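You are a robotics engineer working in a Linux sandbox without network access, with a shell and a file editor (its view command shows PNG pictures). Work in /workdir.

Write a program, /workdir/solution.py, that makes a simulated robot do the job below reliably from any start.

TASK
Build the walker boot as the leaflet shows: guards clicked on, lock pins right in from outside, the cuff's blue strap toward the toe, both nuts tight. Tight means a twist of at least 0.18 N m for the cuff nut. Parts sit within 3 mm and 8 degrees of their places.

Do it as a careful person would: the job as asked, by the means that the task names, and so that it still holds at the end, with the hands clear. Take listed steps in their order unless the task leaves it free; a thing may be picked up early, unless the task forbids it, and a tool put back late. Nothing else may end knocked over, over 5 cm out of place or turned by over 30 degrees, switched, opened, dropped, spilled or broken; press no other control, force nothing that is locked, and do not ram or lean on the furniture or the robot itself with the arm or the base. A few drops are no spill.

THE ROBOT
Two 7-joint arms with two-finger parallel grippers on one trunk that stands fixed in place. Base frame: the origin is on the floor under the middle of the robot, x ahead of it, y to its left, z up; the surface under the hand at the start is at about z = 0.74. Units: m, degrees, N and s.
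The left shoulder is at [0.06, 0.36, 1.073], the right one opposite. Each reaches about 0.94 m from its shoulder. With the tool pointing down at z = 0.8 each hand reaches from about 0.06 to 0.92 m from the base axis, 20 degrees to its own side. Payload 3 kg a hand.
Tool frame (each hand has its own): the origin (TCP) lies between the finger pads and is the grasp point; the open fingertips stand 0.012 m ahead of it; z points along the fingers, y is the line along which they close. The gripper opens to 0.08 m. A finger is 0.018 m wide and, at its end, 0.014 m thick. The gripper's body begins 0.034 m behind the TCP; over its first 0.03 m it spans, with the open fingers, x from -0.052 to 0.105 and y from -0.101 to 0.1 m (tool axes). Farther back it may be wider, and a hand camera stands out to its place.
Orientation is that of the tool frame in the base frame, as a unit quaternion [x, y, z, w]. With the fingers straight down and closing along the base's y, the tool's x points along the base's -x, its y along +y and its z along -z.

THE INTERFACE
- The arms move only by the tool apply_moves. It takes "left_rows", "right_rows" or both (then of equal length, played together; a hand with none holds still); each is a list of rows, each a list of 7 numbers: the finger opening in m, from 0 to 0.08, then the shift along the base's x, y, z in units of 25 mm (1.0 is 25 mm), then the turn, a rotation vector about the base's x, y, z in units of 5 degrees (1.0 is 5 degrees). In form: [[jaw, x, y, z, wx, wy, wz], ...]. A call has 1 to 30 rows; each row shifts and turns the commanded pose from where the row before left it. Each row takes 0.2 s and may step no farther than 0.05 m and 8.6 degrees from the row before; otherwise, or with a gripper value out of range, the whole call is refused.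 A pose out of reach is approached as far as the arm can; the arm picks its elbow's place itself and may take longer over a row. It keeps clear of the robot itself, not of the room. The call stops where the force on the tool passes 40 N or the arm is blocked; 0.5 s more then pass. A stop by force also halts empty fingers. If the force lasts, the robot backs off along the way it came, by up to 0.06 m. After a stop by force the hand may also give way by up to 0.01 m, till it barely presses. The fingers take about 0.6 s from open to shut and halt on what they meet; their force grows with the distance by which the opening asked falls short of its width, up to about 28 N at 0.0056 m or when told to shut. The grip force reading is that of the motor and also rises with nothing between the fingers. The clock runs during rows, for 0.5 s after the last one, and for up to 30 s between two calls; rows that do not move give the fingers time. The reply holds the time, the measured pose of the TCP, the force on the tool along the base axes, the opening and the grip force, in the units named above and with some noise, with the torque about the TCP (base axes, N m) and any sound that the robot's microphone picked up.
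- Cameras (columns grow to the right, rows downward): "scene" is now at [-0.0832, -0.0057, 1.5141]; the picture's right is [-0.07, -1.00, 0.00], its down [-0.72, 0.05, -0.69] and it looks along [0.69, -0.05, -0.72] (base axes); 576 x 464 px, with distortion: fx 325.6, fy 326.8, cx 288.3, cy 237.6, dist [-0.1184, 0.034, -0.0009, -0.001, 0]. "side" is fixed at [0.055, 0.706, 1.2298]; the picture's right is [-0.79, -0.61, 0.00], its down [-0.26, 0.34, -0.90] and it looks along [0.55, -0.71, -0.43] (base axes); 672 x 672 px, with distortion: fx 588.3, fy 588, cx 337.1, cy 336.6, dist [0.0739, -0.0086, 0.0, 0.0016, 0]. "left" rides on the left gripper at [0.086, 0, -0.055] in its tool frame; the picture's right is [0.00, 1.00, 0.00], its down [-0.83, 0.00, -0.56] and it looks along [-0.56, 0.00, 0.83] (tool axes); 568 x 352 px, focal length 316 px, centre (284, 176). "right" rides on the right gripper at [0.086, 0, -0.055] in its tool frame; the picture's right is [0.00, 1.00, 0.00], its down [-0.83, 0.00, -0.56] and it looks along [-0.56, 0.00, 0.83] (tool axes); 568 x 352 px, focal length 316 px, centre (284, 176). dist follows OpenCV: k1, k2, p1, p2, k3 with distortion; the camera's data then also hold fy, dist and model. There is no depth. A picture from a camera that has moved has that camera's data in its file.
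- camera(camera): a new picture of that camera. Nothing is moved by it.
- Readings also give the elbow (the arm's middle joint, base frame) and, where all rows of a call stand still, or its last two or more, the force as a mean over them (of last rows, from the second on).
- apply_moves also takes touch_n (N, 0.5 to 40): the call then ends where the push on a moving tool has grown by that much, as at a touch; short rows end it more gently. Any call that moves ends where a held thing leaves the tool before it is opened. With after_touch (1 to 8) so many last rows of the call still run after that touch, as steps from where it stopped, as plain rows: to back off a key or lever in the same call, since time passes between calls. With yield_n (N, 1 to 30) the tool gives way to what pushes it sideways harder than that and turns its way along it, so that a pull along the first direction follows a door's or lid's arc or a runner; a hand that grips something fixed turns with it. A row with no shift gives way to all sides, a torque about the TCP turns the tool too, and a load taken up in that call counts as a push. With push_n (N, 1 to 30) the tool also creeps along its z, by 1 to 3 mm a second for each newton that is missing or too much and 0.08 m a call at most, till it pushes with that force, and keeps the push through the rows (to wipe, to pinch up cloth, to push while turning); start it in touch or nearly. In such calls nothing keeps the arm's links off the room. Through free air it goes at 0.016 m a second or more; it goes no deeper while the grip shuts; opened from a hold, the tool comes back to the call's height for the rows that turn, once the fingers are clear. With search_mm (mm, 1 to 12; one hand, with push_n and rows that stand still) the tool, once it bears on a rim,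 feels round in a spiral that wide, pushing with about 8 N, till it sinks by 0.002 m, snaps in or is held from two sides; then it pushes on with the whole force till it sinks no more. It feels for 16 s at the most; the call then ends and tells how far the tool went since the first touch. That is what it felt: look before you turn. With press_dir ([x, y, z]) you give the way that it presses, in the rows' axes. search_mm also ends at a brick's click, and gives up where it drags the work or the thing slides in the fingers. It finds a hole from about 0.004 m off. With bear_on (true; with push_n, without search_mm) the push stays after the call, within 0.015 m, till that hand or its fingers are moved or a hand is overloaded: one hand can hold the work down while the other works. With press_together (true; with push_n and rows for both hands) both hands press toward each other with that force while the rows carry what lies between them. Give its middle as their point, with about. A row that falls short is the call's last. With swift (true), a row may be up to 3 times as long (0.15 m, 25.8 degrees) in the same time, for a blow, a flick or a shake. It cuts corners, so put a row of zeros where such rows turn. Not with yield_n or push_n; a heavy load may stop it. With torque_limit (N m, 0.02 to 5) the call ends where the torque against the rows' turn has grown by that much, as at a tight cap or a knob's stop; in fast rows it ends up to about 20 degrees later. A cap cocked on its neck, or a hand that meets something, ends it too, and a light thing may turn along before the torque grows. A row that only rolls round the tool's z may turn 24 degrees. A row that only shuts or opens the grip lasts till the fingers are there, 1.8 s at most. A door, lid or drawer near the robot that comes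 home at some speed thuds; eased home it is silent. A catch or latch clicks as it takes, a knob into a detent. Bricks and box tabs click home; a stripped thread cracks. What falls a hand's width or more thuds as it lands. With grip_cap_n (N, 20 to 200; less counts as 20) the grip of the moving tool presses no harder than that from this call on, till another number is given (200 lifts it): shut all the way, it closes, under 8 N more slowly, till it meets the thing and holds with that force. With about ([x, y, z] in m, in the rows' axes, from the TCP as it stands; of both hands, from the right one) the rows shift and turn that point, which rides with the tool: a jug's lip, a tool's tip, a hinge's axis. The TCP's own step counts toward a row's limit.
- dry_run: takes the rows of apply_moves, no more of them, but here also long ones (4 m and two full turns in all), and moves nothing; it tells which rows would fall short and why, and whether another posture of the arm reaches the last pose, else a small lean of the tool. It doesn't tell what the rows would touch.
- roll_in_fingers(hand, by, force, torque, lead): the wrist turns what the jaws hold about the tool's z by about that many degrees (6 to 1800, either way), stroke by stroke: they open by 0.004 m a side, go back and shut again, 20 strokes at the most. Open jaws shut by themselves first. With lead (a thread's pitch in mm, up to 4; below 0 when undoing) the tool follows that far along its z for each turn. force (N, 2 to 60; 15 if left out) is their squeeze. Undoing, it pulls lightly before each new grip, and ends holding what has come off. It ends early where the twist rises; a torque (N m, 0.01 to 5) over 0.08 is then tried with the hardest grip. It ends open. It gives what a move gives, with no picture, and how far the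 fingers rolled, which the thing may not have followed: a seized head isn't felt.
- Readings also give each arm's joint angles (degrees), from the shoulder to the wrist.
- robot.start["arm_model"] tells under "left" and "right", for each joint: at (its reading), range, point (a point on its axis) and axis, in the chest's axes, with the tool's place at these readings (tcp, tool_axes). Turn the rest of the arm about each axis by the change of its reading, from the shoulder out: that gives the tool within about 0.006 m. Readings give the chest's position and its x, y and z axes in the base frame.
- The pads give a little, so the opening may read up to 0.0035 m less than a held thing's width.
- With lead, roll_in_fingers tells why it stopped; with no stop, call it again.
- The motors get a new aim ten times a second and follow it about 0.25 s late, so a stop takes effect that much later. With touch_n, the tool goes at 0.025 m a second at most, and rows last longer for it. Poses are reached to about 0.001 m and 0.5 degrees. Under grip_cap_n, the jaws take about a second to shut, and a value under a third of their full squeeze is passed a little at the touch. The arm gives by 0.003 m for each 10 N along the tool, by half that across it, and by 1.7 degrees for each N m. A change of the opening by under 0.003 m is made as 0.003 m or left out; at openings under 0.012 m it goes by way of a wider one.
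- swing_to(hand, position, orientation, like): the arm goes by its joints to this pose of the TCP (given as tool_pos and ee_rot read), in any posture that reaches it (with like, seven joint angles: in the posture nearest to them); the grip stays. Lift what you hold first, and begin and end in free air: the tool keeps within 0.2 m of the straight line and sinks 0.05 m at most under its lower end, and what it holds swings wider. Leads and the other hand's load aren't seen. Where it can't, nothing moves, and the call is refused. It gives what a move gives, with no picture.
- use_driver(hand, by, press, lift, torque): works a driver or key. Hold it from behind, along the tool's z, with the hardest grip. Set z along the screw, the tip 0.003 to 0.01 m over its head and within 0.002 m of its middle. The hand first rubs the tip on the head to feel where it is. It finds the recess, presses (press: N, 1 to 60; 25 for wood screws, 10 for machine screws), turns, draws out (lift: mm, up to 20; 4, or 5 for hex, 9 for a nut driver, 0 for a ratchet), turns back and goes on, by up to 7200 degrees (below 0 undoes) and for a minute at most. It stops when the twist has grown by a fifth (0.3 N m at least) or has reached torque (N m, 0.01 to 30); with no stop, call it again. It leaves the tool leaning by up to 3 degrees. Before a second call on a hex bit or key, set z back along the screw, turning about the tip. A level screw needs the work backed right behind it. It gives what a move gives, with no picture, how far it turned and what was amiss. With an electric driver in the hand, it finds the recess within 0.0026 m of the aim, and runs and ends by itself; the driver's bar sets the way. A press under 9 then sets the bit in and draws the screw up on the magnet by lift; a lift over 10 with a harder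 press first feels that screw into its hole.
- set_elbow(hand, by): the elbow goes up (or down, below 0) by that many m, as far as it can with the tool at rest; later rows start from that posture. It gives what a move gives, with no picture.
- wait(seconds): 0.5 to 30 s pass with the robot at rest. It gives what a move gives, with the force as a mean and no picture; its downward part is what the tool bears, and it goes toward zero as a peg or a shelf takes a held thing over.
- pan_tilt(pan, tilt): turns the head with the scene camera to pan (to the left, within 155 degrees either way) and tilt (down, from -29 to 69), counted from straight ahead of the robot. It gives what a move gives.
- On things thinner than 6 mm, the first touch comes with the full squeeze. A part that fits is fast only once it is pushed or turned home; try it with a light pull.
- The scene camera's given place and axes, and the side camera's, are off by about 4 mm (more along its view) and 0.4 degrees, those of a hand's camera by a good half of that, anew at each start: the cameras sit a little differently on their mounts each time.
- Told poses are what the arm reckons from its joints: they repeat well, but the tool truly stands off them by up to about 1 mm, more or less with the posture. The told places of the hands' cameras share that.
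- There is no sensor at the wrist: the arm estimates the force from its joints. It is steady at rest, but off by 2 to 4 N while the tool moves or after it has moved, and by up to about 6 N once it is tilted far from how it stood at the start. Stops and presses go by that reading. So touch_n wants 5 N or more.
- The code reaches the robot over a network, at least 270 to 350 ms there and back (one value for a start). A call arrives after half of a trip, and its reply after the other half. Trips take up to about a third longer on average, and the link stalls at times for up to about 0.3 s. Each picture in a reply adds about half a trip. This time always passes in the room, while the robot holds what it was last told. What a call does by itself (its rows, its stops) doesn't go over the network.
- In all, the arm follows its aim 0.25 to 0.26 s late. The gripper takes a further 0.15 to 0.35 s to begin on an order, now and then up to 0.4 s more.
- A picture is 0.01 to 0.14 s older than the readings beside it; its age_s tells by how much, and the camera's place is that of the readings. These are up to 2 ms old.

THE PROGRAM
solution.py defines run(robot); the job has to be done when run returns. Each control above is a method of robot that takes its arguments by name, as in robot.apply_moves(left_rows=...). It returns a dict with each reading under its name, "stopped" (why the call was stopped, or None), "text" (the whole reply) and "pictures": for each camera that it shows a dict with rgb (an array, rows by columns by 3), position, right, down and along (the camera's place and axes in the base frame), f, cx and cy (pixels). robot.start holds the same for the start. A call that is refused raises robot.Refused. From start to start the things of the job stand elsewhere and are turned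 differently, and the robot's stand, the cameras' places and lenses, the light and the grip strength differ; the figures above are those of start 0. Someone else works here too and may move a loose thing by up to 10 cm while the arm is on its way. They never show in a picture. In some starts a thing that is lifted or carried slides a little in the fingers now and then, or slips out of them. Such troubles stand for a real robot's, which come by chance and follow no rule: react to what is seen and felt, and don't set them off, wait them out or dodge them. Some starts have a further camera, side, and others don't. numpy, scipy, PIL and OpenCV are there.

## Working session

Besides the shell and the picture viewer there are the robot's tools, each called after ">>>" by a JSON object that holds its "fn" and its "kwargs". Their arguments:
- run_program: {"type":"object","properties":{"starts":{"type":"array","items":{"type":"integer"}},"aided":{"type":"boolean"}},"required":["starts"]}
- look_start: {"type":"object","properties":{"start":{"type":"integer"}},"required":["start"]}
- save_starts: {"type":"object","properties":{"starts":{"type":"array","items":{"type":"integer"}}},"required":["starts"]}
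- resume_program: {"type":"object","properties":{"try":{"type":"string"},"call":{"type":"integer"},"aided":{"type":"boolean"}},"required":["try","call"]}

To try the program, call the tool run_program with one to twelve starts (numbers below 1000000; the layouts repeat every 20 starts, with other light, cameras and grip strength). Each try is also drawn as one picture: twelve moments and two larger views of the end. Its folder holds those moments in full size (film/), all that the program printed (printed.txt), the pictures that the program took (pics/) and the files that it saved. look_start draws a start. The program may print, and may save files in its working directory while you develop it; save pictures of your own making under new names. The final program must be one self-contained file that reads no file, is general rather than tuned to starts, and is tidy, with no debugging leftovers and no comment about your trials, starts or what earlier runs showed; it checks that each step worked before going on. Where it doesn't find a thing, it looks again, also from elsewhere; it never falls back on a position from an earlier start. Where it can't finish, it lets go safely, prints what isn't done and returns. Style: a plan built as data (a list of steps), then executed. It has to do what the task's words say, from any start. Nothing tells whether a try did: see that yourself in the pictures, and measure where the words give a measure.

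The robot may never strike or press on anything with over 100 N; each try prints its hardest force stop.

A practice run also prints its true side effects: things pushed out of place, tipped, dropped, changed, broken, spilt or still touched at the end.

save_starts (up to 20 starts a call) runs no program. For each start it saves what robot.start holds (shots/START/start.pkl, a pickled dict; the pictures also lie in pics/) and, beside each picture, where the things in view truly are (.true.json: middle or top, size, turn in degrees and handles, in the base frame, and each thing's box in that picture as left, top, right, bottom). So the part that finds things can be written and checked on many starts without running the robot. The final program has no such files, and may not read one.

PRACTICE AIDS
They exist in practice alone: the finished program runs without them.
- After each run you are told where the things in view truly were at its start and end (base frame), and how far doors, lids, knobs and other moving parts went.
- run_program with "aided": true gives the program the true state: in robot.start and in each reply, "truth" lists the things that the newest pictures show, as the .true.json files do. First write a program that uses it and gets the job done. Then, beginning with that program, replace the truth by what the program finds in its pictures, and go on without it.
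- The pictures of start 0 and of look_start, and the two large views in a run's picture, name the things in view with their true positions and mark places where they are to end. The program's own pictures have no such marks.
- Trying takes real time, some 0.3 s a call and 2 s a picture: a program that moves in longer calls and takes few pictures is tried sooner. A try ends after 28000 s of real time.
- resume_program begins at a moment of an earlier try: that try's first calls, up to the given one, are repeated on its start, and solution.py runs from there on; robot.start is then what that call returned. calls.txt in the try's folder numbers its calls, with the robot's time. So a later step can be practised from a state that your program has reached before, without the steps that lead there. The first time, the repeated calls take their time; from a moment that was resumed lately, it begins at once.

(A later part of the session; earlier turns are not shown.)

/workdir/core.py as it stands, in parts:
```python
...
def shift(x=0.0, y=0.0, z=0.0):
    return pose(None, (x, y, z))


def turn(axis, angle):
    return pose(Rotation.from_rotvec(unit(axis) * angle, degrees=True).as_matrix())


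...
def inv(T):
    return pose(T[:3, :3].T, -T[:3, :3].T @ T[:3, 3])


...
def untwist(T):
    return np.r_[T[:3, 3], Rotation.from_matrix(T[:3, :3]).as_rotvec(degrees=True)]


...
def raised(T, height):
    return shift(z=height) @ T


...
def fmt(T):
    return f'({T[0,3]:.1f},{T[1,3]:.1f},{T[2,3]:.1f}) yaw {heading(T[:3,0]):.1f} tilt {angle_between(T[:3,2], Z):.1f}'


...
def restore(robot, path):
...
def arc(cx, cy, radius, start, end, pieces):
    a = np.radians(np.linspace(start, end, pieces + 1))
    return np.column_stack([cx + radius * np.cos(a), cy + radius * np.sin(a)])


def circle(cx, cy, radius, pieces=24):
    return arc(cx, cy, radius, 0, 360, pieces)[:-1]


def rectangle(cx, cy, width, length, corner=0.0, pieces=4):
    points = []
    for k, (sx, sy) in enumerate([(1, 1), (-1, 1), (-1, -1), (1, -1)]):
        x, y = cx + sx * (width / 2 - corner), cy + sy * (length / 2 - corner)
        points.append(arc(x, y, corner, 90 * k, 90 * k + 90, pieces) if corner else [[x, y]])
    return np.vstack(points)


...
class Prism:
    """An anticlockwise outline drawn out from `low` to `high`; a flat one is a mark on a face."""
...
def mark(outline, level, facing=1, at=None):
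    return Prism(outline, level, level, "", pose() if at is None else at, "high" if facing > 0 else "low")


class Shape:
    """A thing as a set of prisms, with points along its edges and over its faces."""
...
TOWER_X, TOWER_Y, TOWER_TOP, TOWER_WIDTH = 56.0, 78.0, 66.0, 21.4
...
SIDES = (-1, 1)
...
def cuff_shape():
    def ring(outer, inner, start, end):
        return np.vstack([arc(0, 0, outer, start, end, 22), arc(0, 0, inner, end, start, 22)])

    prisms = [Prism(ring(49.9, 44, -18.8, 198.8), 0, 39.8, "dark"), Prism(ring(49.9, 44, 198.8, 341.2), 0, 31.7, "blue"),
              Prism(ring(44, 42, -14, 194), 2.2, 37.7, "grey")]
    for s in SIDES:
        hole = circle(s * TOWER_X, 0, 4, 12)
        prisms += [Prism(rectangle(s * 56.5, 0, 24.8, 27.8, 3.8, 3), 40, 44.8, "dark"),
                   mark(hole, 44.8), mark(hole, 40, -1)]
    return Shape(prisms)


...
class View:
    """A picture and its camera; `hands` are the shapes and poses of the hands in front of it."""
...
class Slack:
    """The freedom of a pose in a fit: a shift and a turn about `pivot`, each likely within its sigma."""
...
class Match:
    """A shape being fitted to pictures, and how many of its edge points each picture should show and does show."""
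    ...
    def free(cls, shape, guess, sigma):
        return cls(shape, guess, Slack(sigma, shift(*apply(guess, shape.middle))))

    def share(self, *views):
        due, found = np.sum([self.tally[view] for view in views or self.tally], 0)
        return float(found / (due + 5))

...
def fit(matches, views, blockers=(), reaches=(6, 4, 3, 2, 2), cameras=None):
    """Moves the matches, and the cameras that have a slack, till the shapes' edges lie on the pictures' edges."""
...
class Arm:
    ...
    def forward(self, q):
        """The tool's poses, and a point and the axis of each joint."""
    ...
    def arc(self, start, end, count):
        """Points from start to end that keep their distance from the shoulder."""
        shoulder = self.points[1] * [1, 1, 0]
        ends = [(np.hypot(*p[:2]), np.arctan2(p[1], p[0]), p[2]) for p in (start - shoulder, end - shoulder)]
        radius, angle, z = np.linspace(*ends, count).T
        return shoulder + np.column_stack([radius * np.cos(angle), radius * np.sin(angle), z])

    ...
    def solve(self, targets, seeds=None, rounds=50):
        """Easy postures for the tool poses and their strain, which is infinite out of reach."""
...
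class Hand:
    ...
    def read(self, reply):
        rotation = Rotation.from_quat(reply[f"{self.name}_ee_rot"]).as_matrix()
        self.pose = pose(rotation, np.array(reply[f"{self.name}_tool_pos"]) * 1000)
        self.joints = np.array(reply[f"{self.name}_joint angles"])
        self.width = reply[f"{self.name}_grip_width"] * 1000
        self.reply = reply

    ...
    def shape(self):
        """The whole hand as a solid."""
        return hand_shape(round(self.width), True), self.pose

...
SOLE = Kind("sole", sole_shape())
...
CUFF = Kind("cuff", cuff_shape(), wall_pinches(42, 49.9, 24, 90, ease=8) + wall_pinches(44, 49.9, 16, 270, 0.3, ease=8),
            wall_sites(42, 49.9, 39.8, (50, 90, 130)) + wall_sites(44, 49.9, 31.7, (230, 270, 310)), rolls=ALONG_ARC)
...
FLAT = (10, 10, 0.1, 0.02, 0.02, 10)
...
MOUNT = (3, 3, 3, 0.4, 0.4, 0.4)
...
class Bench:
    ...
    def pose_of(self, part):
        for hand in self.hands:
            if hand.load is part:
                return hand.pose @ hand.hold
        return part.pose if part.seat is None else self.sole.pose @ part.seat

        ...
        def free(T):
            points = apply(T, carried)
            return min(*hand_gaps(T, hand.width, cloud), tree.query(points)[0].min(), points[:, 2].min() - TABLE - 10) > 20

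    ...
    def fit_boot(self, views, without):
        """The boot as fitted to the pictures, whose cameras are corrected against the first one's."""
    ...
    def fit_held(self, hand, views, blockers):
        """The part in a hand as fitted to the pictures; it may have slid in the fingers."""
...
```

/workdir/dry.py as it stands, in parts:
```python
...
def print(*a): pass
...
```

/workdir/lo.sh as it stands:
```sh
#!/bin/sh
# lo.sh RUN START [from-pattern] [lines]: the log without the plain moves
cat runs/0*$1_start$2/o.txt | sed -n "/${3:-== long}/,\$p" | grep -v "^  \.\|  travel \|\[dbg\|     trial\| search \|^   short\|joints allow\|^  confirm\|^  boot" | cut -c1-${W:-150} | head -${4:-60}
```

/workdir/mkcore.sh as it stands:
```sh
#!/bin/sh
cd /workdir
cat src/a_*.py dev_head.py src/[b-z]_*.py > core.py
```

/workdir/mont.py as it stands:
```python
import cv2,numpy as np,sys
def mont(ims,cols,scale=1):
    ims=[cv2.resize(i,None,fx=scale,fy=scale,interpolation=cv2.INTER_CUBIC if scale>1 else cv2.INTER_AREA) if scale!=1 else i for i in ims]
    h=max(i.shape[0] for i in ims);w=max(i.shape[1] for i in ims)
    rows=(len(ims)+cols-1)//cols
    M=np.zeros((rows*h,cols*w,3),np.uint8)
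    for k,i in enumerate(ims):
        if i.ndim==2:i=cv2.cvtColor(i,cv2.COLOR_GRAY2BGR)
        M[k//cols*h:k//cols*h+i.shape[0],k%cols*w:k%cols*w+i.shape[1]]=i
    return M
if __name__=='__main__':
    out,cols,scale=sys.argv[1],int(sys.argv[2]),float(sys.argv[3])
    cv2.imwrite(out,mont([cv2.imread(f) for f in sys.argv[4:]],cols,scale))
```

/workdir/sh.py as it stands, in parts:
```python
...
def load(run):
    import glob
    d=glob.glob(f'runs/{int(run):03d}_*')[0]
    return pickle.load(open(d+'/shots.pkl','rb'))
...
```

View /workdir/v/a.png

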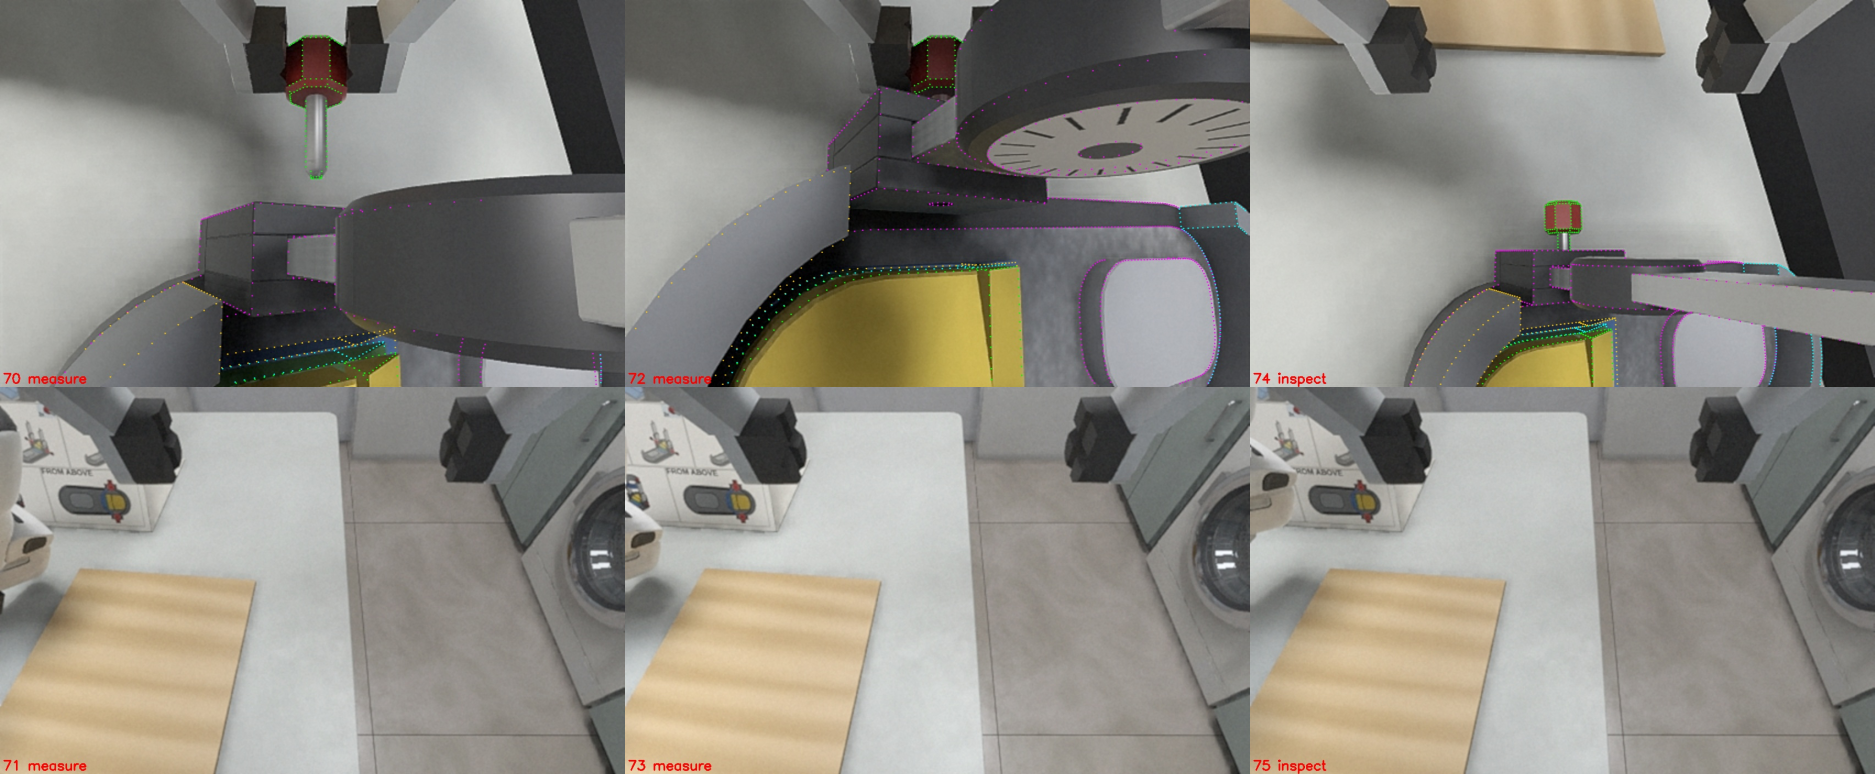

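```bash
cd /workdir && grep -B1 "out of reach" runs/03[589]*/o.txt | grep -v "^--" | sed 's/{.*//; s/off .*w [0-9.]* //; s/runs.//; s/.o.txt//' | cut -c1-190 | head -50; grep -n "974\.\|971\.\|973\." runs/039_start62/calls.txt | cut -c1-300 | head -5; export OMP_NUM_THREADS=1; python3 - <<'E'
exec(open('/workdir/core.py').read())
class R:
    class Refused(Exception): pass
b=restore(R(),'runs/039_start62/rec/074_inspect.pkl')
h=b.left; print(h.joints, h.arm.range.T)
for dz in (0,26,52,78,104,128): print(dz, h.arm.solve([raised(h.aim,dz)],h.joints))
T,p,a=h.arm.forward(np.array([h.joints])); print(p[0].round())
E
```

```text
038_start46-  travel right h 235 to [ 400. -520. 1110.]
038_start46:   680 right apply [28]  [577.6  48.  946.7] (row 4: the arm is stretched; short by 0.029 m and 0.0 degrees) 
039_start62-  travel left h 250 to [ 400.  520. 1110.]
039_start62:   974 left apply [28]  [545.1 -99.7 861.8] (row 1: the arm is stretched; short by 0.026 m and 0.0 degrees) 
451:451 971.0 s apply_moves
452:452 971.4 s camera
454:454 973.7 s apply_moves
[ 48.5  72.7  -5.1  31.1  -6.  112.6 -71.5] [[-164.  -99. -164.    6. -164.  -33. -209.]
 [ 164.   99.  164.  174.  164.  179.  119.]]
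0 (array([[ 47.83,  75.09,  -2.99,  26.7 ,  -8.  , 114.81, -71.4 ]]), array([inf]))
26 (array([[ 48.04,  73.04,  -3.6 ,  26.7 ,  -7.69, 116.77, -71.9 ]]), array([inf]))
52 (array([[ 48.33,  70.87,  -4.46,  26.93,  -7.21, 118.55, -72.44]]), array([inf]))
78 (array([[ 48.85,  66.05,  -5.34,  32.06,  -6.65, 118.22, -72.72]]), array([inf]))
104 (array([[ 48.61,  70.92,  -6.11,  19.5 ,  -6.42, 125.87, -74.03]]), array([inf]))
128 (array([[ 48.44,  70.73,  -5.39,  16.41,  -7.38, 129.  , -74.54]]), array([inf]))
[[  60.  360. 1073.]
 [  60.  360. 1073.]
 [ 260.  134. 1167.]
 [ 282.  120. 1089.]
 [ 550. -166. 1078.]
 [ 550. -166. 1078.]
 [ 574. -154.  942.]]
```

```bash
cd /workdir && D=runs/039_start62/film; python3 mont.py v/a.png 2 1.0 $D/10_989s.png $D/11_1142s.png; sed -n '/TROUBLE the boot/,$p' runs/039_start62/o.txt | grep "search" | sort -k6 -r | head -3 | cut -c1-140; grep -h "apply \[25, 25\]" runs/039_start6[12]/o.txt | grep left | cut -c60-220
```

```text
     sole search share 0.30 mark 0.24 weight 4.0 (474.2,62.3,740.8) yaw -110.4 tilt 3.8 mid [477.  64. 777.] overlap 0.00
     sole search share 0.29 mark 0.24 weight 4.0 (473.9,61.5,744.5) yaw -110.0 tilt 1.2 mid [474.  62. 781.] overlap 0.00
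     sole search share 0.26 mark 0.21 weight 2.8 (387.2,103.8,749.8) yaw -112.3 tilt 1.9 mid [387. 104. 786.] overlap 0.00
.3] off [0. 0. 0.] F [3.0, 2.5, 1.1] w 0.0 TOUCH 15 
.5] off [0. 0. 0.] F [2.2, 2.6, 0.9] w 0.0 TOUCH 17 
.9] off [0. 0. 0.] F [-0.1, 2.8, -2.6] w 0.0 TOUCH 12 
5.4] off [ 9.  15.8  1.7] F [11.8, 29.3, -3.0] w 0.0  
```

View /workdir/v/a.png

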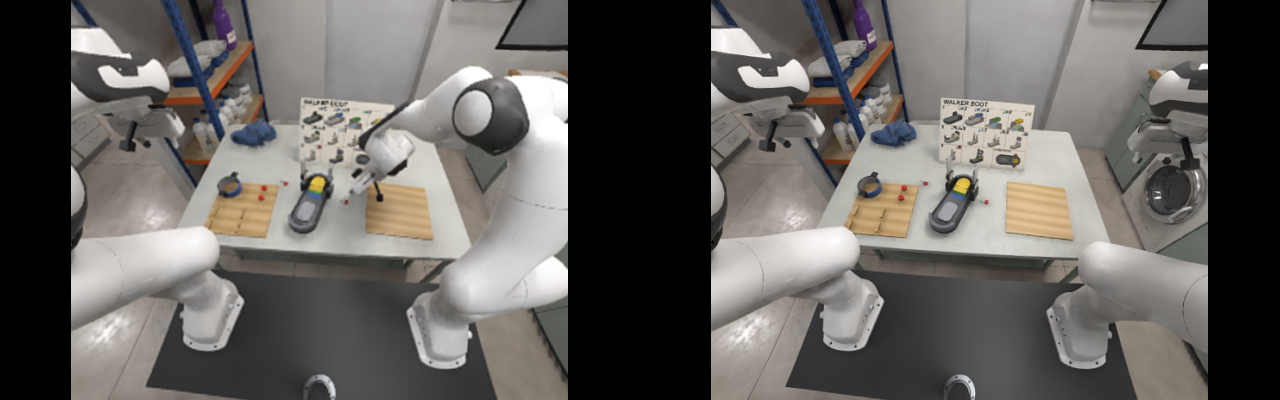

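```bash
cd /workdir; echo; grep -h "heard" runs/039*/o.txt | sed 's/.*heard/heard/' | cut -c1-60 | sed 's/[0-9.]\+/N/g' | sort | uniq -c | sort -rn | head; sed -n '/== left lock/,/== cuff/p' runs/039_start61/o.txt | grep "touch_n" | cut -c1-140
```

```text
22:Uprights symmetric, go in fine (right tower first). Pin: rounded tip, chamfered head; cam-in tilt25 twin -30 feasible; pushed to 17N no click, later found on table (unclicked pin falls out?). Single close view corrupts sole yaw -> only update sole from good views.
23:resume_program re-rolls troubles in the replay -> unreliable on troubled starts (0 has mover+slips). Pin falling out was probably that.
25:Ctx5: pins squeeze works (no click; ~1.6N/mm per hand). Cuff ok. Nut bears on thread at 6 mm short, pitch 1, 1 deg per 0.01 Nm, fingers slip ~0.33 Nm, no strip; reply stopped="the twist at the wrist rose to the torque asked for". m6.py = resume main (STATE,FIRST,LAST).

     17 heard': 'snap'}
      3 heard': 'snap', 'stops so far': 'N, the hardest at N N'}
      1 heard': 'thud'}
  .628 left apply [5] {'touch_n': 12} [527.5 155.6 763.5] off [-0.  -0.  -0.3] F [1.8, 0.1, 2.5] w 27.0  
  .661 left apply [15] {'touch_n': 12} [673.9 -13.6 796.1] off [-0.  -0.2 -0.5] F [0.4, 0.3, 1.2] w 16.7  
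  .709 left apply [10] {'touch_n': 12} [679.8  -5.  795.5] off [-0.3  0.3 -0.1] F [1.7, 3.1, 1.0] w 0.0  
   713 left apply [25, 25] {'touch_n': 32} [683.4  -5.2 795.3] off [0. 0. 0.] F [3.0, 2.5, 1.1] w 0.0 TOUCH 15 
   713 right apply [25, 25] {'touch_n': 32} [ 658.  -180.7  795.2] off [0. 0. 0.] F [3.4, -3.8, -3.4] w 0.0 TOUCH 15 
  .766 right apply [5] {'touch_n': 12} [460.6 159.3 764.4] off [ 0.2 -0.1  0.8] F [3.2, 1.3, 0.7] w 27.0  
  .806 right apply [15] {'touch_n': 12} [ 658.6 -186.4  796.2] off [0.7 0.6 0.2] F [1.6, -1.2, -1.8] w 16.7  
  .858 right apply [10] {'touch_n': 12} [ 655.8 -195.6  794.9] off [-0.8 -1.3  0.1] F [0.5, -5.2, -1.1] w 0.0  
   862 left apply [25, 25] {'touch_n': 32} [684.2  -3.4 793.5] off [0. 0. 0.] F [2.2, 2.6, 0.9] w 0.0 TOUCH 17 
   862 right apply [25, 25] {'touch_n': 32} [ 661.5 -195.3  794.5] off [0. 0. 0.] F [1.4, -4.5, -0.4] w 0.0 TOUCH 17 
```

```bash
cd /workdir && for s in 57 74; do echo "-- $s"; grep -m1 -B12 -A4 "stops so far" runs/039_start$s/o.txt | grep -v "swing\|trial\|search" | cut -c1-210; done
```

```text
-- 57
  .361 right apply [1]  [ 645.9 -142.3  830.4] off [-0.4 -0.1  0.5] F [-1.1, -1.9, 1.9] w 55.4  
  travel left h 40 to [699.  50. 987.]
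  .368 left apply [27]  [698.9  49.6 985.9] off [-0.1 -0.  -1. ] F [-1.3, 0.3, 0.3] w 80.0  
  boot [0.93, 0.86] [374, 606] [ 0.6  -0.49 -0.03]
  measure held [0.83, 0.81] [173, 170] [ 0.46  0.03 -0.08 -0.1  -0.24 -0.04]
   [dbg 23 measure]
   [dbg 24 measure]
  .372 right apply [3]  [ 646.6 -143.3  809.3] off [ 0.1 -0.6 -0.3] F [0.6, -1.4, 0.0] w 55.4  
  .374 right apply [4]  [ 646.4 -142.5  802. ] off [-0.1  0.2 -0.1] F [-1.4, -0.6, 1.7] w 55.4  
   375 right apply [4]  [ 646.6 -142.2  803.6] off [0. 0. 0.] F [-0.5, -1.9, 2.2] w 56.5 stopped in row 2 (right hand): the force on the tool passed its limit at 42 N (the readings are from after the stop) {'st
   376 right apply [3]  [ 640.1 -142.8  816.1] off [-0.4  0.1 -1.2] F [0.0, -3.3, 1.2] w 59.5  {'stops so far': '1, the hardest at 42 N'}
   378 right apply [2]  [ 627.6 -144.7  843.9] off [-0.6 -0.5 -0.7] F [-0.5, -1.1, 0.5] w 59.5  {'stops so far': '1, the hardest at 42 N'}
   379 right apply [2]  [ 611.7 -146.   879.7] off [-0.2 -0.1 -1.4] F [-0.5, -0.3, 0.7] w 80.0  {'stops so far': '1, the hardest at 42 N'}
  boot [0.86, 0.93] [823, 615] [-1.13  0.39  0.1 ]
-- 74
  boot [0.89, 0.96] [584, 251] [ 0.75 -0.69  0.07]
  inspect toe guard off [1.08 0.4  0.34] share [0.87, 0.87, 0.87, 0.87] [(218, 183), (215, 198)] colour 1.00
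   [dbg 49 inspect]
   [dbg 50 inspect]
  travel left h 40 to [ 400.  520. 1110.]
  .664 left apply [26]  [ 399.8  520.2 1110.3] off [-0.2  0.2  0.3] F [-0.7, 0.0, -1.0] w 80.1  
  travel right h 100 to [350. -87. 826.]
  .670 right apply [18]  [349.4 -86.3 839.2] off [-0.4  0.3 -0.8] F [0.4, 1.8, -2.0] w 62.9  
  .673 right apply [1]  [349.4 -86.6 825.4] off [-0.4 -0.  -0.2] F [0.4, -0.8, -1.2] w 62.9  
  .674 right apply [2]  [349.8 -86.5 814.9] off [0.  0.1 0.3] F [-1.0, 2.2, -1.6] w 62.9  
   678 right apply [24] {'touch_n': 28} [349.4 -86.4 806.3] off [0. 0. 0.] F [-1.4, -0.7, 3.3] w 62.9 stopped in row 15 (right hand): the force on the tool passed its limit at 40 N (the readings are from after 
   680 right apply [4]  [349.7 -86.1 824.4] off [-0.1  0.5 -1.2] F [-1.2, 0.7, -1.5] w 62.9  {'stops so far': '1, the hardest at 40 N'}
   681 right apply [3]  [349.9 -86.  864.2] off [ 0.2  0.6 -1.4] F [0.8, 0.6, -0.1] w 79.8  {'stops so far': '1, the hardest at 40 N'}
  boot [0.0, 0.74] [0, 112] [-0.41  1.62  0.07]
  inspect toe guard off [0.18 0.63 0.86] share [0.87, 0.86, 0.87, 0.86] [(0, 0), (246, 218)] colour 1.00
```

```bash
cd /workdir && grep -B14 -A1 "was not gripped" runs/039_start57/o.txt | grep -v "swing\|trial\|search" | cut -c1-150; grep "examine middle\|^middle wedge" runs/039_start57/o.txt; echo; sed -n '/== cuff/,/== right nut/p' runs/039_start55/o.txt | grep "choose\|boot \[\|held\|short\|TROUBLE\|inspect \|dbg.*measure" | cut -c1-110 | awk '/short/{n++; if(n%4!=1) next} /held/{n=0} {print}'; echo; W=150 sh lo.sh 39 56 "== right nut" 24 | grep -v roll_
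```

```text
  choose middle wedge: right grip 1 twin [0. 0. 0.] cost 0.64 q [  3.  30.   0. 109.  -0.  41. -63.] [  17.   32.    3.  106.   -2.   42. -164.]
  choose middle wedge: right grip 23 twin [0. 0. 0.] cost 4.45 q [-28.   7.  -4. 151. -92.   7. -71.] [ 11.  42.  -2.  93. -21.  60. -43.]
  relay to (686.9,-336.4,748.0) yaw 155.9 tilt 0.0
  travel right h 40 to [ 425. -549.  848.]
  .264 right apply [29]  [ 479.3 -462.7  852.2] off [-0.9  0.1 -1. ] F [-0.7, -1.0, 1.7] w 80.0  
  .266 right apply [10]  [ 423.8 -549.   847.8] off [-1.  -0.3 -0.6] F [-0.9, -2.4, 2.1] w 80.0  
  confirm middle wedge [0.76] (485.2,-584.4,739.8) yaw -140.9 tilt 0.8 moved [0.1 0.4]
  .270 right apply [4]  [ 459.  -550.8  792.7] off [ 0.3  0.2 -0.2] F [-0.8, -1.6, 1.7] w 80.0  
  .272 right apply [4]  [ 458.8 -550.7  792.6] off [ 0.1  0.3 -0.3] F [-0.9, -1.7, 1.7] w 65.0  
  confirm middle wedge [0.78, 0.85] (485.0,-584.4,739.9) yaw -140.9 tilt 0.7 moved [0.2 0.4]
   [dbg 17 pick]
  .274 right apply [2]  [ 463.2 -557.1  774.2] off [-0.   0.  -0.2] F [-1.0, -0.9, 0.0] w 65.0  
  .276 right apply [5] {'touch_n': 12} [ 468.  -562.3  759. ] off [-0.2  1.2  2.9] F [-3.3, 0.9, 7.4] w 64.9  
!! TROUBLE the middle wedge was not gripped
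  .278 right apply [4]  [ 468.1 -562.5  759.2] off [-0.1  1.   3.1] F [0.0, -1.9, 0.9] w 71.0  
middle wedge (485.2,-584.4,739.7) yaw -140.5 tilt 1.0 [ 480.6 -578.7  746.4]
  examine middle wedge 0.82 (485.0,-584.5,739.7) yaw -140.9 tilt 0.5

  choose cuff: left grip 70 twin [0. 0. 0.] cost 0.94 q [  2.  39.   0.  92.   0.  50. -21.] [ 28.  36.   2.  
  boot [0.84, 0.74] [313, 346] [-0.36  0.08 -0.03]
  measure held [0.78, 0.57] [236, 371] [ 1.72 -0.11 -0.72  0.09  0.2   0.52]
   [dbg 79 measure]
   [dbg 80 measure]
   short [ 0.15  0.39 17.05]
   short [ 2.02  0.33 16.64]
   short [ 3.52 -0.38 16.06]
!! TROUBLE the cuff does not enter its seat
  choose cuff: left grip 70 twin [0. 0. 0.] cost 0.94 q [  2.  39.   0.  91.  -0.  50. -18.] [ 28.  36.   2.  
  boot [0.88, 0.72] [316, 348] [0.01 0.01 0.09]
  measure held [0.79, 0.51] [232, 375] [ 1.98 -0.37 -0.55  0.12  0.35  1.27]
   [dbg 86 measure]
   [dbg 87 measure]
   short [ 1.01  0.94 18.11]
   short [ 2.79  0.59 17.8 ]
   short [ 4.81  0.69 17.5 ]
!! TROUBLE the cuff does not enter its seat
  choose cuff: left grip 70 twin [0. 0. 0.] cost 0.95 q [  3.  39.   0.  91.  -0.  50. -16.] [ 28.  36.   2.  
  boot [0.85, 0.68] [318, 343] [0.13 0.13 0.  ]
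  measure held [0.79, 0.6] [237, 377] [ 0.52 -0.28 -0.31 -0.07  0.35 -0.28]
   [dbg 93 measure]
   [dbg 94 measure]
   short [-0.31  0.3  14.52]
  boot [0.82, 0.71] [329, 310] [ 0.01 -0.02 -0.03]
  inspect cuff off [-0.05  0.94  0.26] share [0.79, 0.79, 0.75, 0.79] [(701, 644), (709, 472)] colour 0.78

== right nut
  choose nut: left grip 3 twin [ 0.  0. 60.] cost 0.51 q [  8.  27.   1. 114.  -1.  40. -52.] [ 29.  35.   3.  77.  -2.  68. -55.]
   991 left apply [25]  [659.3 270.4 943.7] off [0. 0. 0.] F [0.9, 0.7, 1.1] w 0.0 stopped in row 6 (left hand): the held thing left the tool {'heard'
!! TROUBLE the nut slipped out of the fingers
  examine nut 0.74 (621.6,319.4,760.4) yaw 151.7 tilt 91.0
  choose nut: left grip 3 twin [ 0.  0. 60.] cost 0.57 q [  7.  34.   0. 102.  -1.  45. -55.] [ 29.  35.   3.  77.  -2.  68. -55.]
  measure held [0.87, 0.65] [121, 117] [ 1.02  0.05 -0.47 -0.02  0.23  0.  ]
   1093 left apply [8] {'touch_n': 7} [678.6 -16.9 956.7] off [0. 0. 0.] F [-0.2, 1.2, 1.1] w 24.6 TOUCH 8 
  inspect nut off [6.3  0.21 1.57] share [0.88, 0.88, 0.89, 0.87] [(142, 124), (160, 143)] colour 0.90
  inspect nut off [1.05 1.4  1.91] share [0.88, 0.87, 0.29, 0.87] [(139, 125), (0, 0)] colour 0.73
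## checkpoint 12 call 540 sim 1295 real 1880 in calls 1775
== left nut
  choose nut: left grip 9 twin [0. 0. 0.] cost 0.41 q [ 11.  27.   1. 114.  -1.  39. -44.] [ 21.  24.   2.  95.  -1.  61. -32.]
  choose nut: left grip 9 twin [0. 0. 0.] cost 0.37 q [ 14.  18.   2. 129.  -1.  33. -41.] [ 21.  24.   2.  95.  -1.  61. -32.]
  choose nut: left grip 9 twin [0. 0. 0.] cost 0.49 q [  9.  37.   1.  95.  -1.  47. -46.] [ 21.  24.   2.  95.  -1.  61. -32.]
  choose nut: left grip 9 twin [0. 0. 0.] cost 0.36 q [ 16.   9.   3. 143.  -1.  28. -37.] [ 21.  24.   2.  95.  -1.  61. -32.]
  choose nut: left grip 7 twin [ 0.  0. 30.] cost 0.59 q [ 38.  37.   4.  98.  -3.  45. -43.] [ 21.  24.   2.  95.  -1.  61. -32.]
  choose nut: left grip 0 twin [  0.   0. -60.] cost 0.41 q [ 11.  27.   1. 114.  -1.  39. -44.] [ 21.  24.   2.  95.  -1.  61. -32.]
  choose nut: left grip 5 twin [ 0.  0. 60.] cost 0.41 q [ 11.  27.   1. 114.  -1.  39. -44.] [ 21.  24.   2.  95.  -1.  61. -32.]
  choose nut: left grip 9 twin [0. 0. 0.] cost 0.45 q [  4.  34.   0. 101.  -0.  45. -53.] [ 21.  24.   2.  95.  -1.  61. -32.]
```

```bash
cd /workdir && W=150 sh lo.sh 39 56 "== left nut" 400 | grep -v "choose" | head -30; D=runs/039_start55/dbg; python3 mont.py v/a.png 2 0.8 $D/086.jpg $D/087.jpg $D/093.jpg $D/094.jpg
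```

```text
== left nut
!! TROUBLE no hand can take the nut as it lies
  examine nut 0.75 (621.7,319.5,760.3) yaw -26.8 tilt 91.0
  handover 8.6 left angle 135 (477.3,16.6,883.6) yaw -17.1 tilt 69.3 [ 17.  21.   6. 132.  91.  63.  54.] [ 13.  17.   4. 134.  85.  68. -34.]
  examine nut 0.76 (564.7,-88.3,739.5) yaw -6.2 tilt 1.3
  measure held [0.83, 0.79] [110, 104] [ 1.05 -0.   -0.68 -0.09  1.26 -0.  ]
   1531 left apply [8] {'touch_n': 7} [672.4  95.2 956.6] off [0. 0. 0.] F [0.0, 0.0, 0.8] w 24.2 TOUCH 8 
  inspect nut off [5.99 0.48 0.59] share [0.85, 0.84, 0.86, 0.85] [(142, 129), (162, 137)] colour 0.73
   1617 left roll_ [] {'by': 1080, 'lead': 1.0, 'torque': 0.23} [671.   96.1 955.3] off [0. 0. 0.] F [-0.2, 0.7, 0.1] w 38.5  {'fingers rolled': 1080.
   1680 left roll_ [] {'by': 1080, 'lead': 1.0, 'torque': 0.23} [670.3  95.2 953.7] off [0. 0. 0.] F [-0.3, 0.2, 0.6] w 38.5  {'fingers rolled': 900.0
   1715 left roll_ [] {'by': 1080, 'lead': 1.0, 'torque': 0.23} [671.4  95.9 953. ] off [0. 0. 0.] F [0.8, 0.5, -0.1] w 38.5 the twist at the wrist ro
   1729 left roll_ [] {'by': 360, 'lead': 1.0, 'torque': 0.28} [671.6  95.9 953.1] off [0. 0. 0.] F [0.5, 0.3, 0.5] w 38.5 the twist at the wrist rose
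  inspect nut off [0.04 0.5  1.54] share [0.84, 0.81, 0.32, 0.78] [(139, 116), (0, 0)] colour 0.77
## checkpoint end call 652 sim 1733 real 2659 in calls 2502
```

View /workdir/v/a.png

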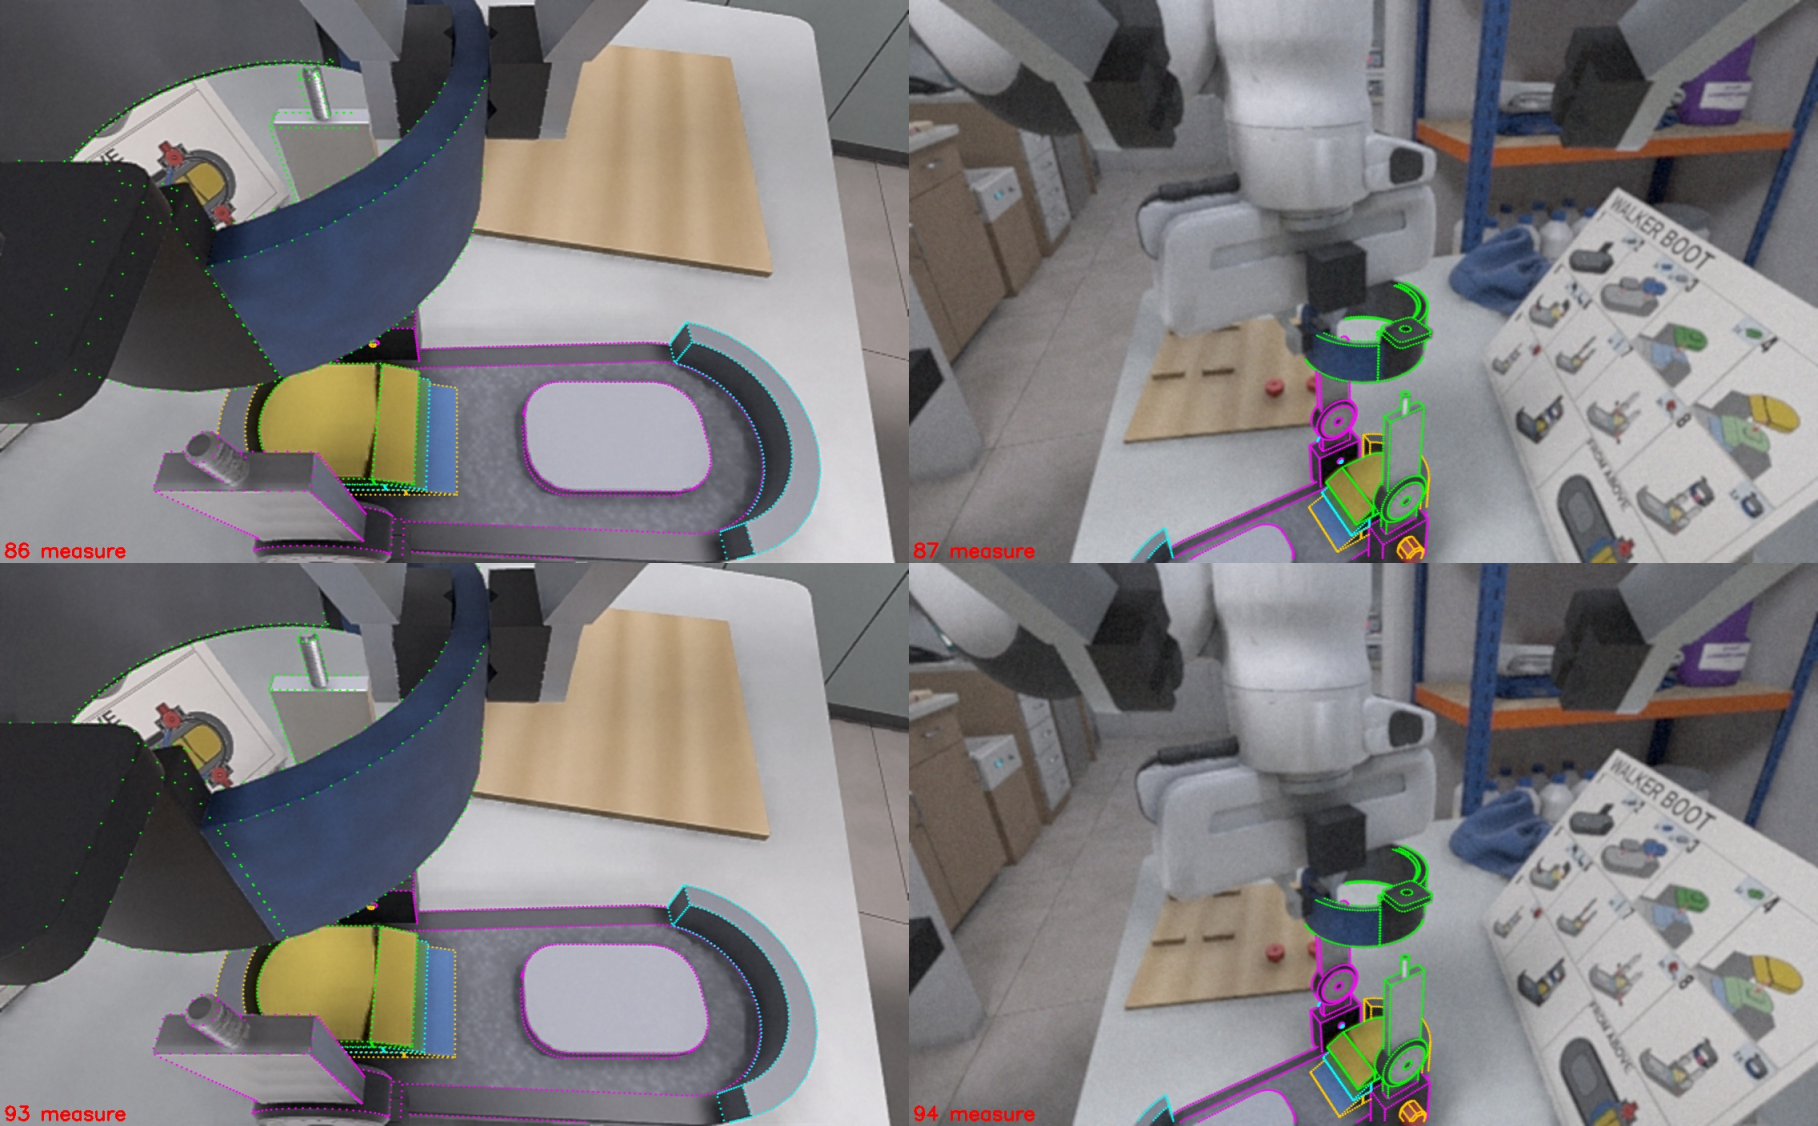

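```bash
cd /workdir && export OMP_NUM_THREADS=1 OPENBLAS_NUM_THREADS=1 && cat > t15.py <<'E'
import sys,glob
exec(open('/workdir/core.py').read())
def log(*a): pass
class R:
    class Refused(Exception): pass
def cuff(a,b_,ro=49.9):
    def ring(outer, inner, start, end):
        return np.vstack([arc(0, 0, outer, start, end, 22), arc(0, 0, inner, end, start, 22)])
    P=list(CUFF.shape.prisms)
    P[0]=Prism(ring(49.9,44,-a,180+a),0,39.8,'dark'); P[1]=Prism(ring(ro,44,180+b_,360-b_),0,31.7,'blue')
    return Shape(P)
recs=[]
for d in sorted(glob.glob('runs/03[89]*')):
    for f in sorted(glob.glob(d+'/rec/*_measure.pkl'))[-5:]:
        b=restore(R(),f); n,views=b._extra; h=b.left if n=='left' else b.right
        if h.load.kind is CUFF:
            boot=b.fit_boot(views,h.load); recs.append((f,b,h,views,[(m.shape,m.pose) for m in boot]))
print(len(recs),[CUFF.grips.index(r[2].grip) for r in recs])
def one(p):
    CUFF.shape=S[p]; out=[]
    for f,b,h,views,bl in recs:
        m=b.fit_held(h,views,bl); out.append((m.share(views[0]),m.share(views[1]),untwist(inv(b.pose_of(h.load))@m.pose)[5]))
    o=np.array(out); return f"{p} {o[:,:2].mean(0).round(4).tolist()} yaw {np.round(o[:,2],1).tolist()}"
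S={p:cuff(*p) for p in [(18.8,18.8),(18.8,18),(18.8,17.2),(18.8,16.4),(18,18),(17.2,17.2),(16.4,16.4),(20,17.2),(21,17.2)]}
from multiprocessing import Pool
with Pool(2) as P:
    for r in P.imap(one,list(S)): print(r.replace(', ',' '),flush=True)
E
time python3 t15.py
```

```text
22 [1, 1, 1, 70, 1, 0, 1, 1, 1, 85, 1, 70, 70, 70, 1, 70, 1, 71, 70, 1, 70, 1]
(18.8 18.8) [0.8613 0.7645] yaw [-1.0 -0.1 -0.9 0.8 -0.7 0.8 -1.0 0.3 0.9 0.3 1.1 -0.1 -1.1 0.2 -0.6 -0.7 0.5 0.4 -0.5 0.3 0.4 -0.5]
(18.8 18) [0.8445 0.7685] yaw [-1.0 -0.2 -1.0 0.9 -0.7 0.8 -1.1 0.2 0.5 0.2 1.1 0.3 2.0 0.1 -0.5 -0.7 0.5 0.4 -0.5 0.3 0.5 -0.4]
(18.8 17.2) [0.8592 0.7785] yaw [-0.5 -0.1 -0.6 0.3 0.1 0.6 -0.6 0.3 0.5 0.2 1.2 0.7 0.8 0.2 -0.4 -0.7 0.6 0.4 -0.5 0.4 0.5 -0.3]
(18.8 16.4) [0.8649 0.7816] yaw [-1.0 0.7 -0.7 0.4 0.0 0.7 -0.6 0.3 0.5 0.2 1.1 1.0 1.0 0.3 -0.5 -0.7 0.6 0.3 -0.6 0.4 1.1 -0.3]
(18 18) [0.8458 0.7739] yaw [-1.2 0.2 -1.1 0.9 -0.8 0.8 -1.2 0.1 0.5 0.2 1.2 1.9 0.2 -1.3 -1.0 -0.6 0.5 1.7 -0.5 0.3 1.3 -0.3]
(17.2 17.2) [0.8557 0.8016] yaw [-0.4 1.0 -0.6 0.2 -0.3 1.1 -0.6 0.3 0.8 0.2 0.8 0.7 0.8 0.1 -0.4 -0.7 0.8 1.2 -0.6 0.6 0.5 -0.7]
(16.4 16.4) [0.8726 0.8025] yaw [-0.5 0.8 -0.7 0.3 -0.3 0.6 -0.6 0.3 1.4 0.1 0.7 1.0 1.1 0.4 -0.4 -0.3 0.7 0.7 -0.9 1.0 1.0 -0.1]
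(20 17.2) [0.8405 0.7657] yaw [-0.3 1.1 -1.0 0.3 -0.3 1.2 -1.1 0.2 0.7 0.2 0.8 0.7 0.8 0.1 -0.3 -0.7 0.7 0.4 -0.6 0.5 0.5 -0.1]
(21 17.2) [0.8337 0.7597] yaw [-0.3 0.4 -0.6 0.3 -0.3 0.5 -1.2 0.3 0.6 0.2 0.7 0.7 0.8 0.2 -0.4 -0.7 0.7 0.4 -0.6 0.5 0.4 -0.2]
real	1m8.598s
user	1m47.999s
sys	0m0.368s
```

```bash
cd /workdir && export OMP_NUM_THREADS=1 OPENBLAS_NUM_THREADS=1 && python3 - <<'E'
s=open('t15.py').read()
i=s.index('def cuff('); j=s.index('recs=[]')
s=s[:i]+'''def cuff(a=16,ex=56.5,ew=24.8,el=27.8,lin=14):
    def ring(outer, inner, start, end):
        return np.vstack([arc(0, 0, outer, start, end, 22), arc(0, 0, inner, end, start, 22)])
    prisms = [Prism(ring(49.9, 44, -a, 180+a), 0, 39.8, "dark"), Prism(ring(49.9, 44, 180+a, 360-a), 0, 31.7, "blue"),
              Prism(ring(44, 42, -lin, 180+lin), 2.2, 37.7, "grey")]
    for s in SIDES:
        hole = circle(s * TOWER_X, 0, 4, 12)
        prisms += [Prism(rectangle(s * ex, 0, ew, el, 3.8, 3), 40, 44.8, "dark"), mark(hole, 44.8), mark(hole, 40, -1)]
    return Shape(prisms)
'''+s[j:]
i=s.index('S={p'); j=s.index('from multi')
s=s[:i]+"S={p:cuff(*p) for p in eval(sys.argv[1])}\n"+s[j:]
s=s.replace("yaw {np.round(o[:,2],1).tolist()}","yaw {o[:,2].mean():.2f} {o[:,2].std():.2f}")
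open('t15.py','w').write(s)
E
python3 t15.py "[(16.2,),(15.8,),(15.4,),(15,),(14.4,),(15.8,56.5,24.8,27.2),(15.8,56.5,24.8,28.4),(15.8,56.75,25.3),(15.8,56.25,24.3),(15.8,56.25,25.3),(15.8,56.75,24.3),(15.8,56.5,24.8,27.8,12),(15.8,56.5,24.8,27.8,10),(15.8,56.5,24.8,27.8,15.8)]"
```

```text
22 [1, 1, 1, 70, 1, 0, 1, 1, 1, 85, 1, 70, 70, 70, 1, 70, 1, 71, 70, 1, 70, 1]
(16.2,) [0.8717 0.8015] yaw 0.31 0.70
(15.8,) [0.8716 0.7878] yaw 0.24 0.76
(15.4,) [0.8229 0.7873] yaw -0.07 0.86
(15,) [0.8527 0.7785] yaw 0.01 0.71
(14.4,) [0.8491 0.7806] yaw 0.00 0.70
(15.8 56.5 24.8 27.2) [0.868 0.787] yaw 0.09 0.76
(15.8 56.5 24.8 28.4) [0.861 0.7826] yaw 0.22 0.65
(15.8 56.75 25.3) [0.8646 0.7874] yaw 0.29 0.71
(15.8 56.25 24.3) [0.8611 0.7787] yaw 0.29 0.75
(15.8 56.25 25.3) [0.8486 0.7852] yaw 0.26 0.72
(15.8 56.75 24.3) [0.873 0.7938] yaw 0.16 0.73
(15.8 56.5 24.8 27.8 12) [0.8491 0.7714] yaw 0.26 0.77
(15.8 56.5 24.8 27.8 10) [0.8447 0.7685] yaw 0.11 0.70
(15.8 56.5 24.8 27.8 15.8) [0.8603 0.7776] yaw 0.09 0.93
```

```bash
cd /workdir && export OMP_NUM_THREADS=1 OPENBLAS_NUM_THREADS=1 && sed -i 's/-18\.8, 198\.8/-16.6, 196.6/; s/198\.8, 341\.2/196.6, 343.4/' src/c_models.py && sh mkcore.sh && ls runs/039_start60/pics | grep png | head -30 | tr '\n' ' '; cat > t16.py <<'E'
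import sys,glob,json
exec(open('/workdir/core.py').read())
log=print
def load(f):
    p=json.load(open(f[:-4]+'.json')); p['rgb']=cv2.imread(f)[...,::-1].copy(); return View(p)
fs=sorted(glob.glob('runs/039_start60/pics/*.png'))[:26]
fs=[f for f in fs if ('left' in f or 'right' in f) and '000_' not in f][:18]
print([f[-14:-4] for f in fs])
views=[load(f) for f in fs]
mounts={n:Slack(MOUNT) for n in('left','right')}
cams={v:mounts['left' if 'left' in f else 'right'] for v,f in zip(views,fs)}
for g in [(630.1,-64.8),(628,-58),(627,-54)]:
    for m in mounts.values(): m.value=np.zeros(6)
    m=Match.free(SOLE.shape,shift(*g,740)@turn(Z,-75.3),FLAT)
    fit([m],views,[],(14,10,6,4,3,2,2),cams)
    print(g,fmt(m.pose),m.share(),[round(m.share(v),2) for v in views],[x.value for x in mounts.values()])
E
python3 t16.py
```

```text
000_left.png 000_right.png 000_scene.png 000_side.png 007_scene.png 008_scene.png 009_scene.png 010_scene.png 015_left.png 019_left.png 023_left.png 028_left.png 032_left.png 036_left.png 040_left.png 044_left.png 050_right.png 054_right.png 058_right.png 062_right.png 066_right.png 070_right.png 074_right.png 077_right.png 081_right.png 085_scene.png 086_scene.png 087_scene.png 088_scene.png 093_left.png ['s/015_left', 's/019_left', 's/023_left', 's/028_left', 's/032_left', 's/036_left', 's/040_left', 's/044_left', '/050_right', '/054_right', '/058_right', '/062_right', '/066_right', '/070_right', '/074_right', '/077_right', '/081_right']
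(630.1, -64.8) (629.4,-63.9,740.0) yaw -73.2 tilt 0.0 0.2564980544747082 [0.24, 0.21, 0.26, 0.21, 0.21, 0.39, 0.27, 0.48, 0.23, 0.18, 0.2, 0.2, 0.18, 0.18, 0.31, 0.24, 0.37] [array([ 0.56, -0.03,  2.71,  0.18, -0.52,  0.05]), array([-0.07, -1.47, -0.75, -0.25, -0.43,  0.32])]
(628, -58) (626.5,-54.6,740.1) yaw -75.1 tilt 0.0 0.8572899342678387 [0.91, 0.87, 0.85, 0.91, 0.9, 0.86, 0.64, 0.82, 0.79, 0.89, 0.85, 0.93, 0.73, 0.84, 0.86, 0.81, 0.88] [array([-2.47, -0.19,  6.33,  0.11,  0.11,  0.09]), array([-1.39, -0.79,  0.98, -0.17, -0.22, -0.07])]
(627, -54) (626.5,-54.6,740.1) yaw -75.1 tilt 0.0 0.857448325017819 [0.91, 0.87, 0.85, 0.91, 0.9, 0.86, 0.64, 0.82, 0.79, 0.89, 0.85, 0.93, 0.74, 0.84, 0.86, 0.81, 0.88] [array([-2.47, -0.19,  6.33,  0.11,  0.11,  0.09]), array([-1.39, -0.79,  0.98, -0.17, -0.22, -0.07])]
```

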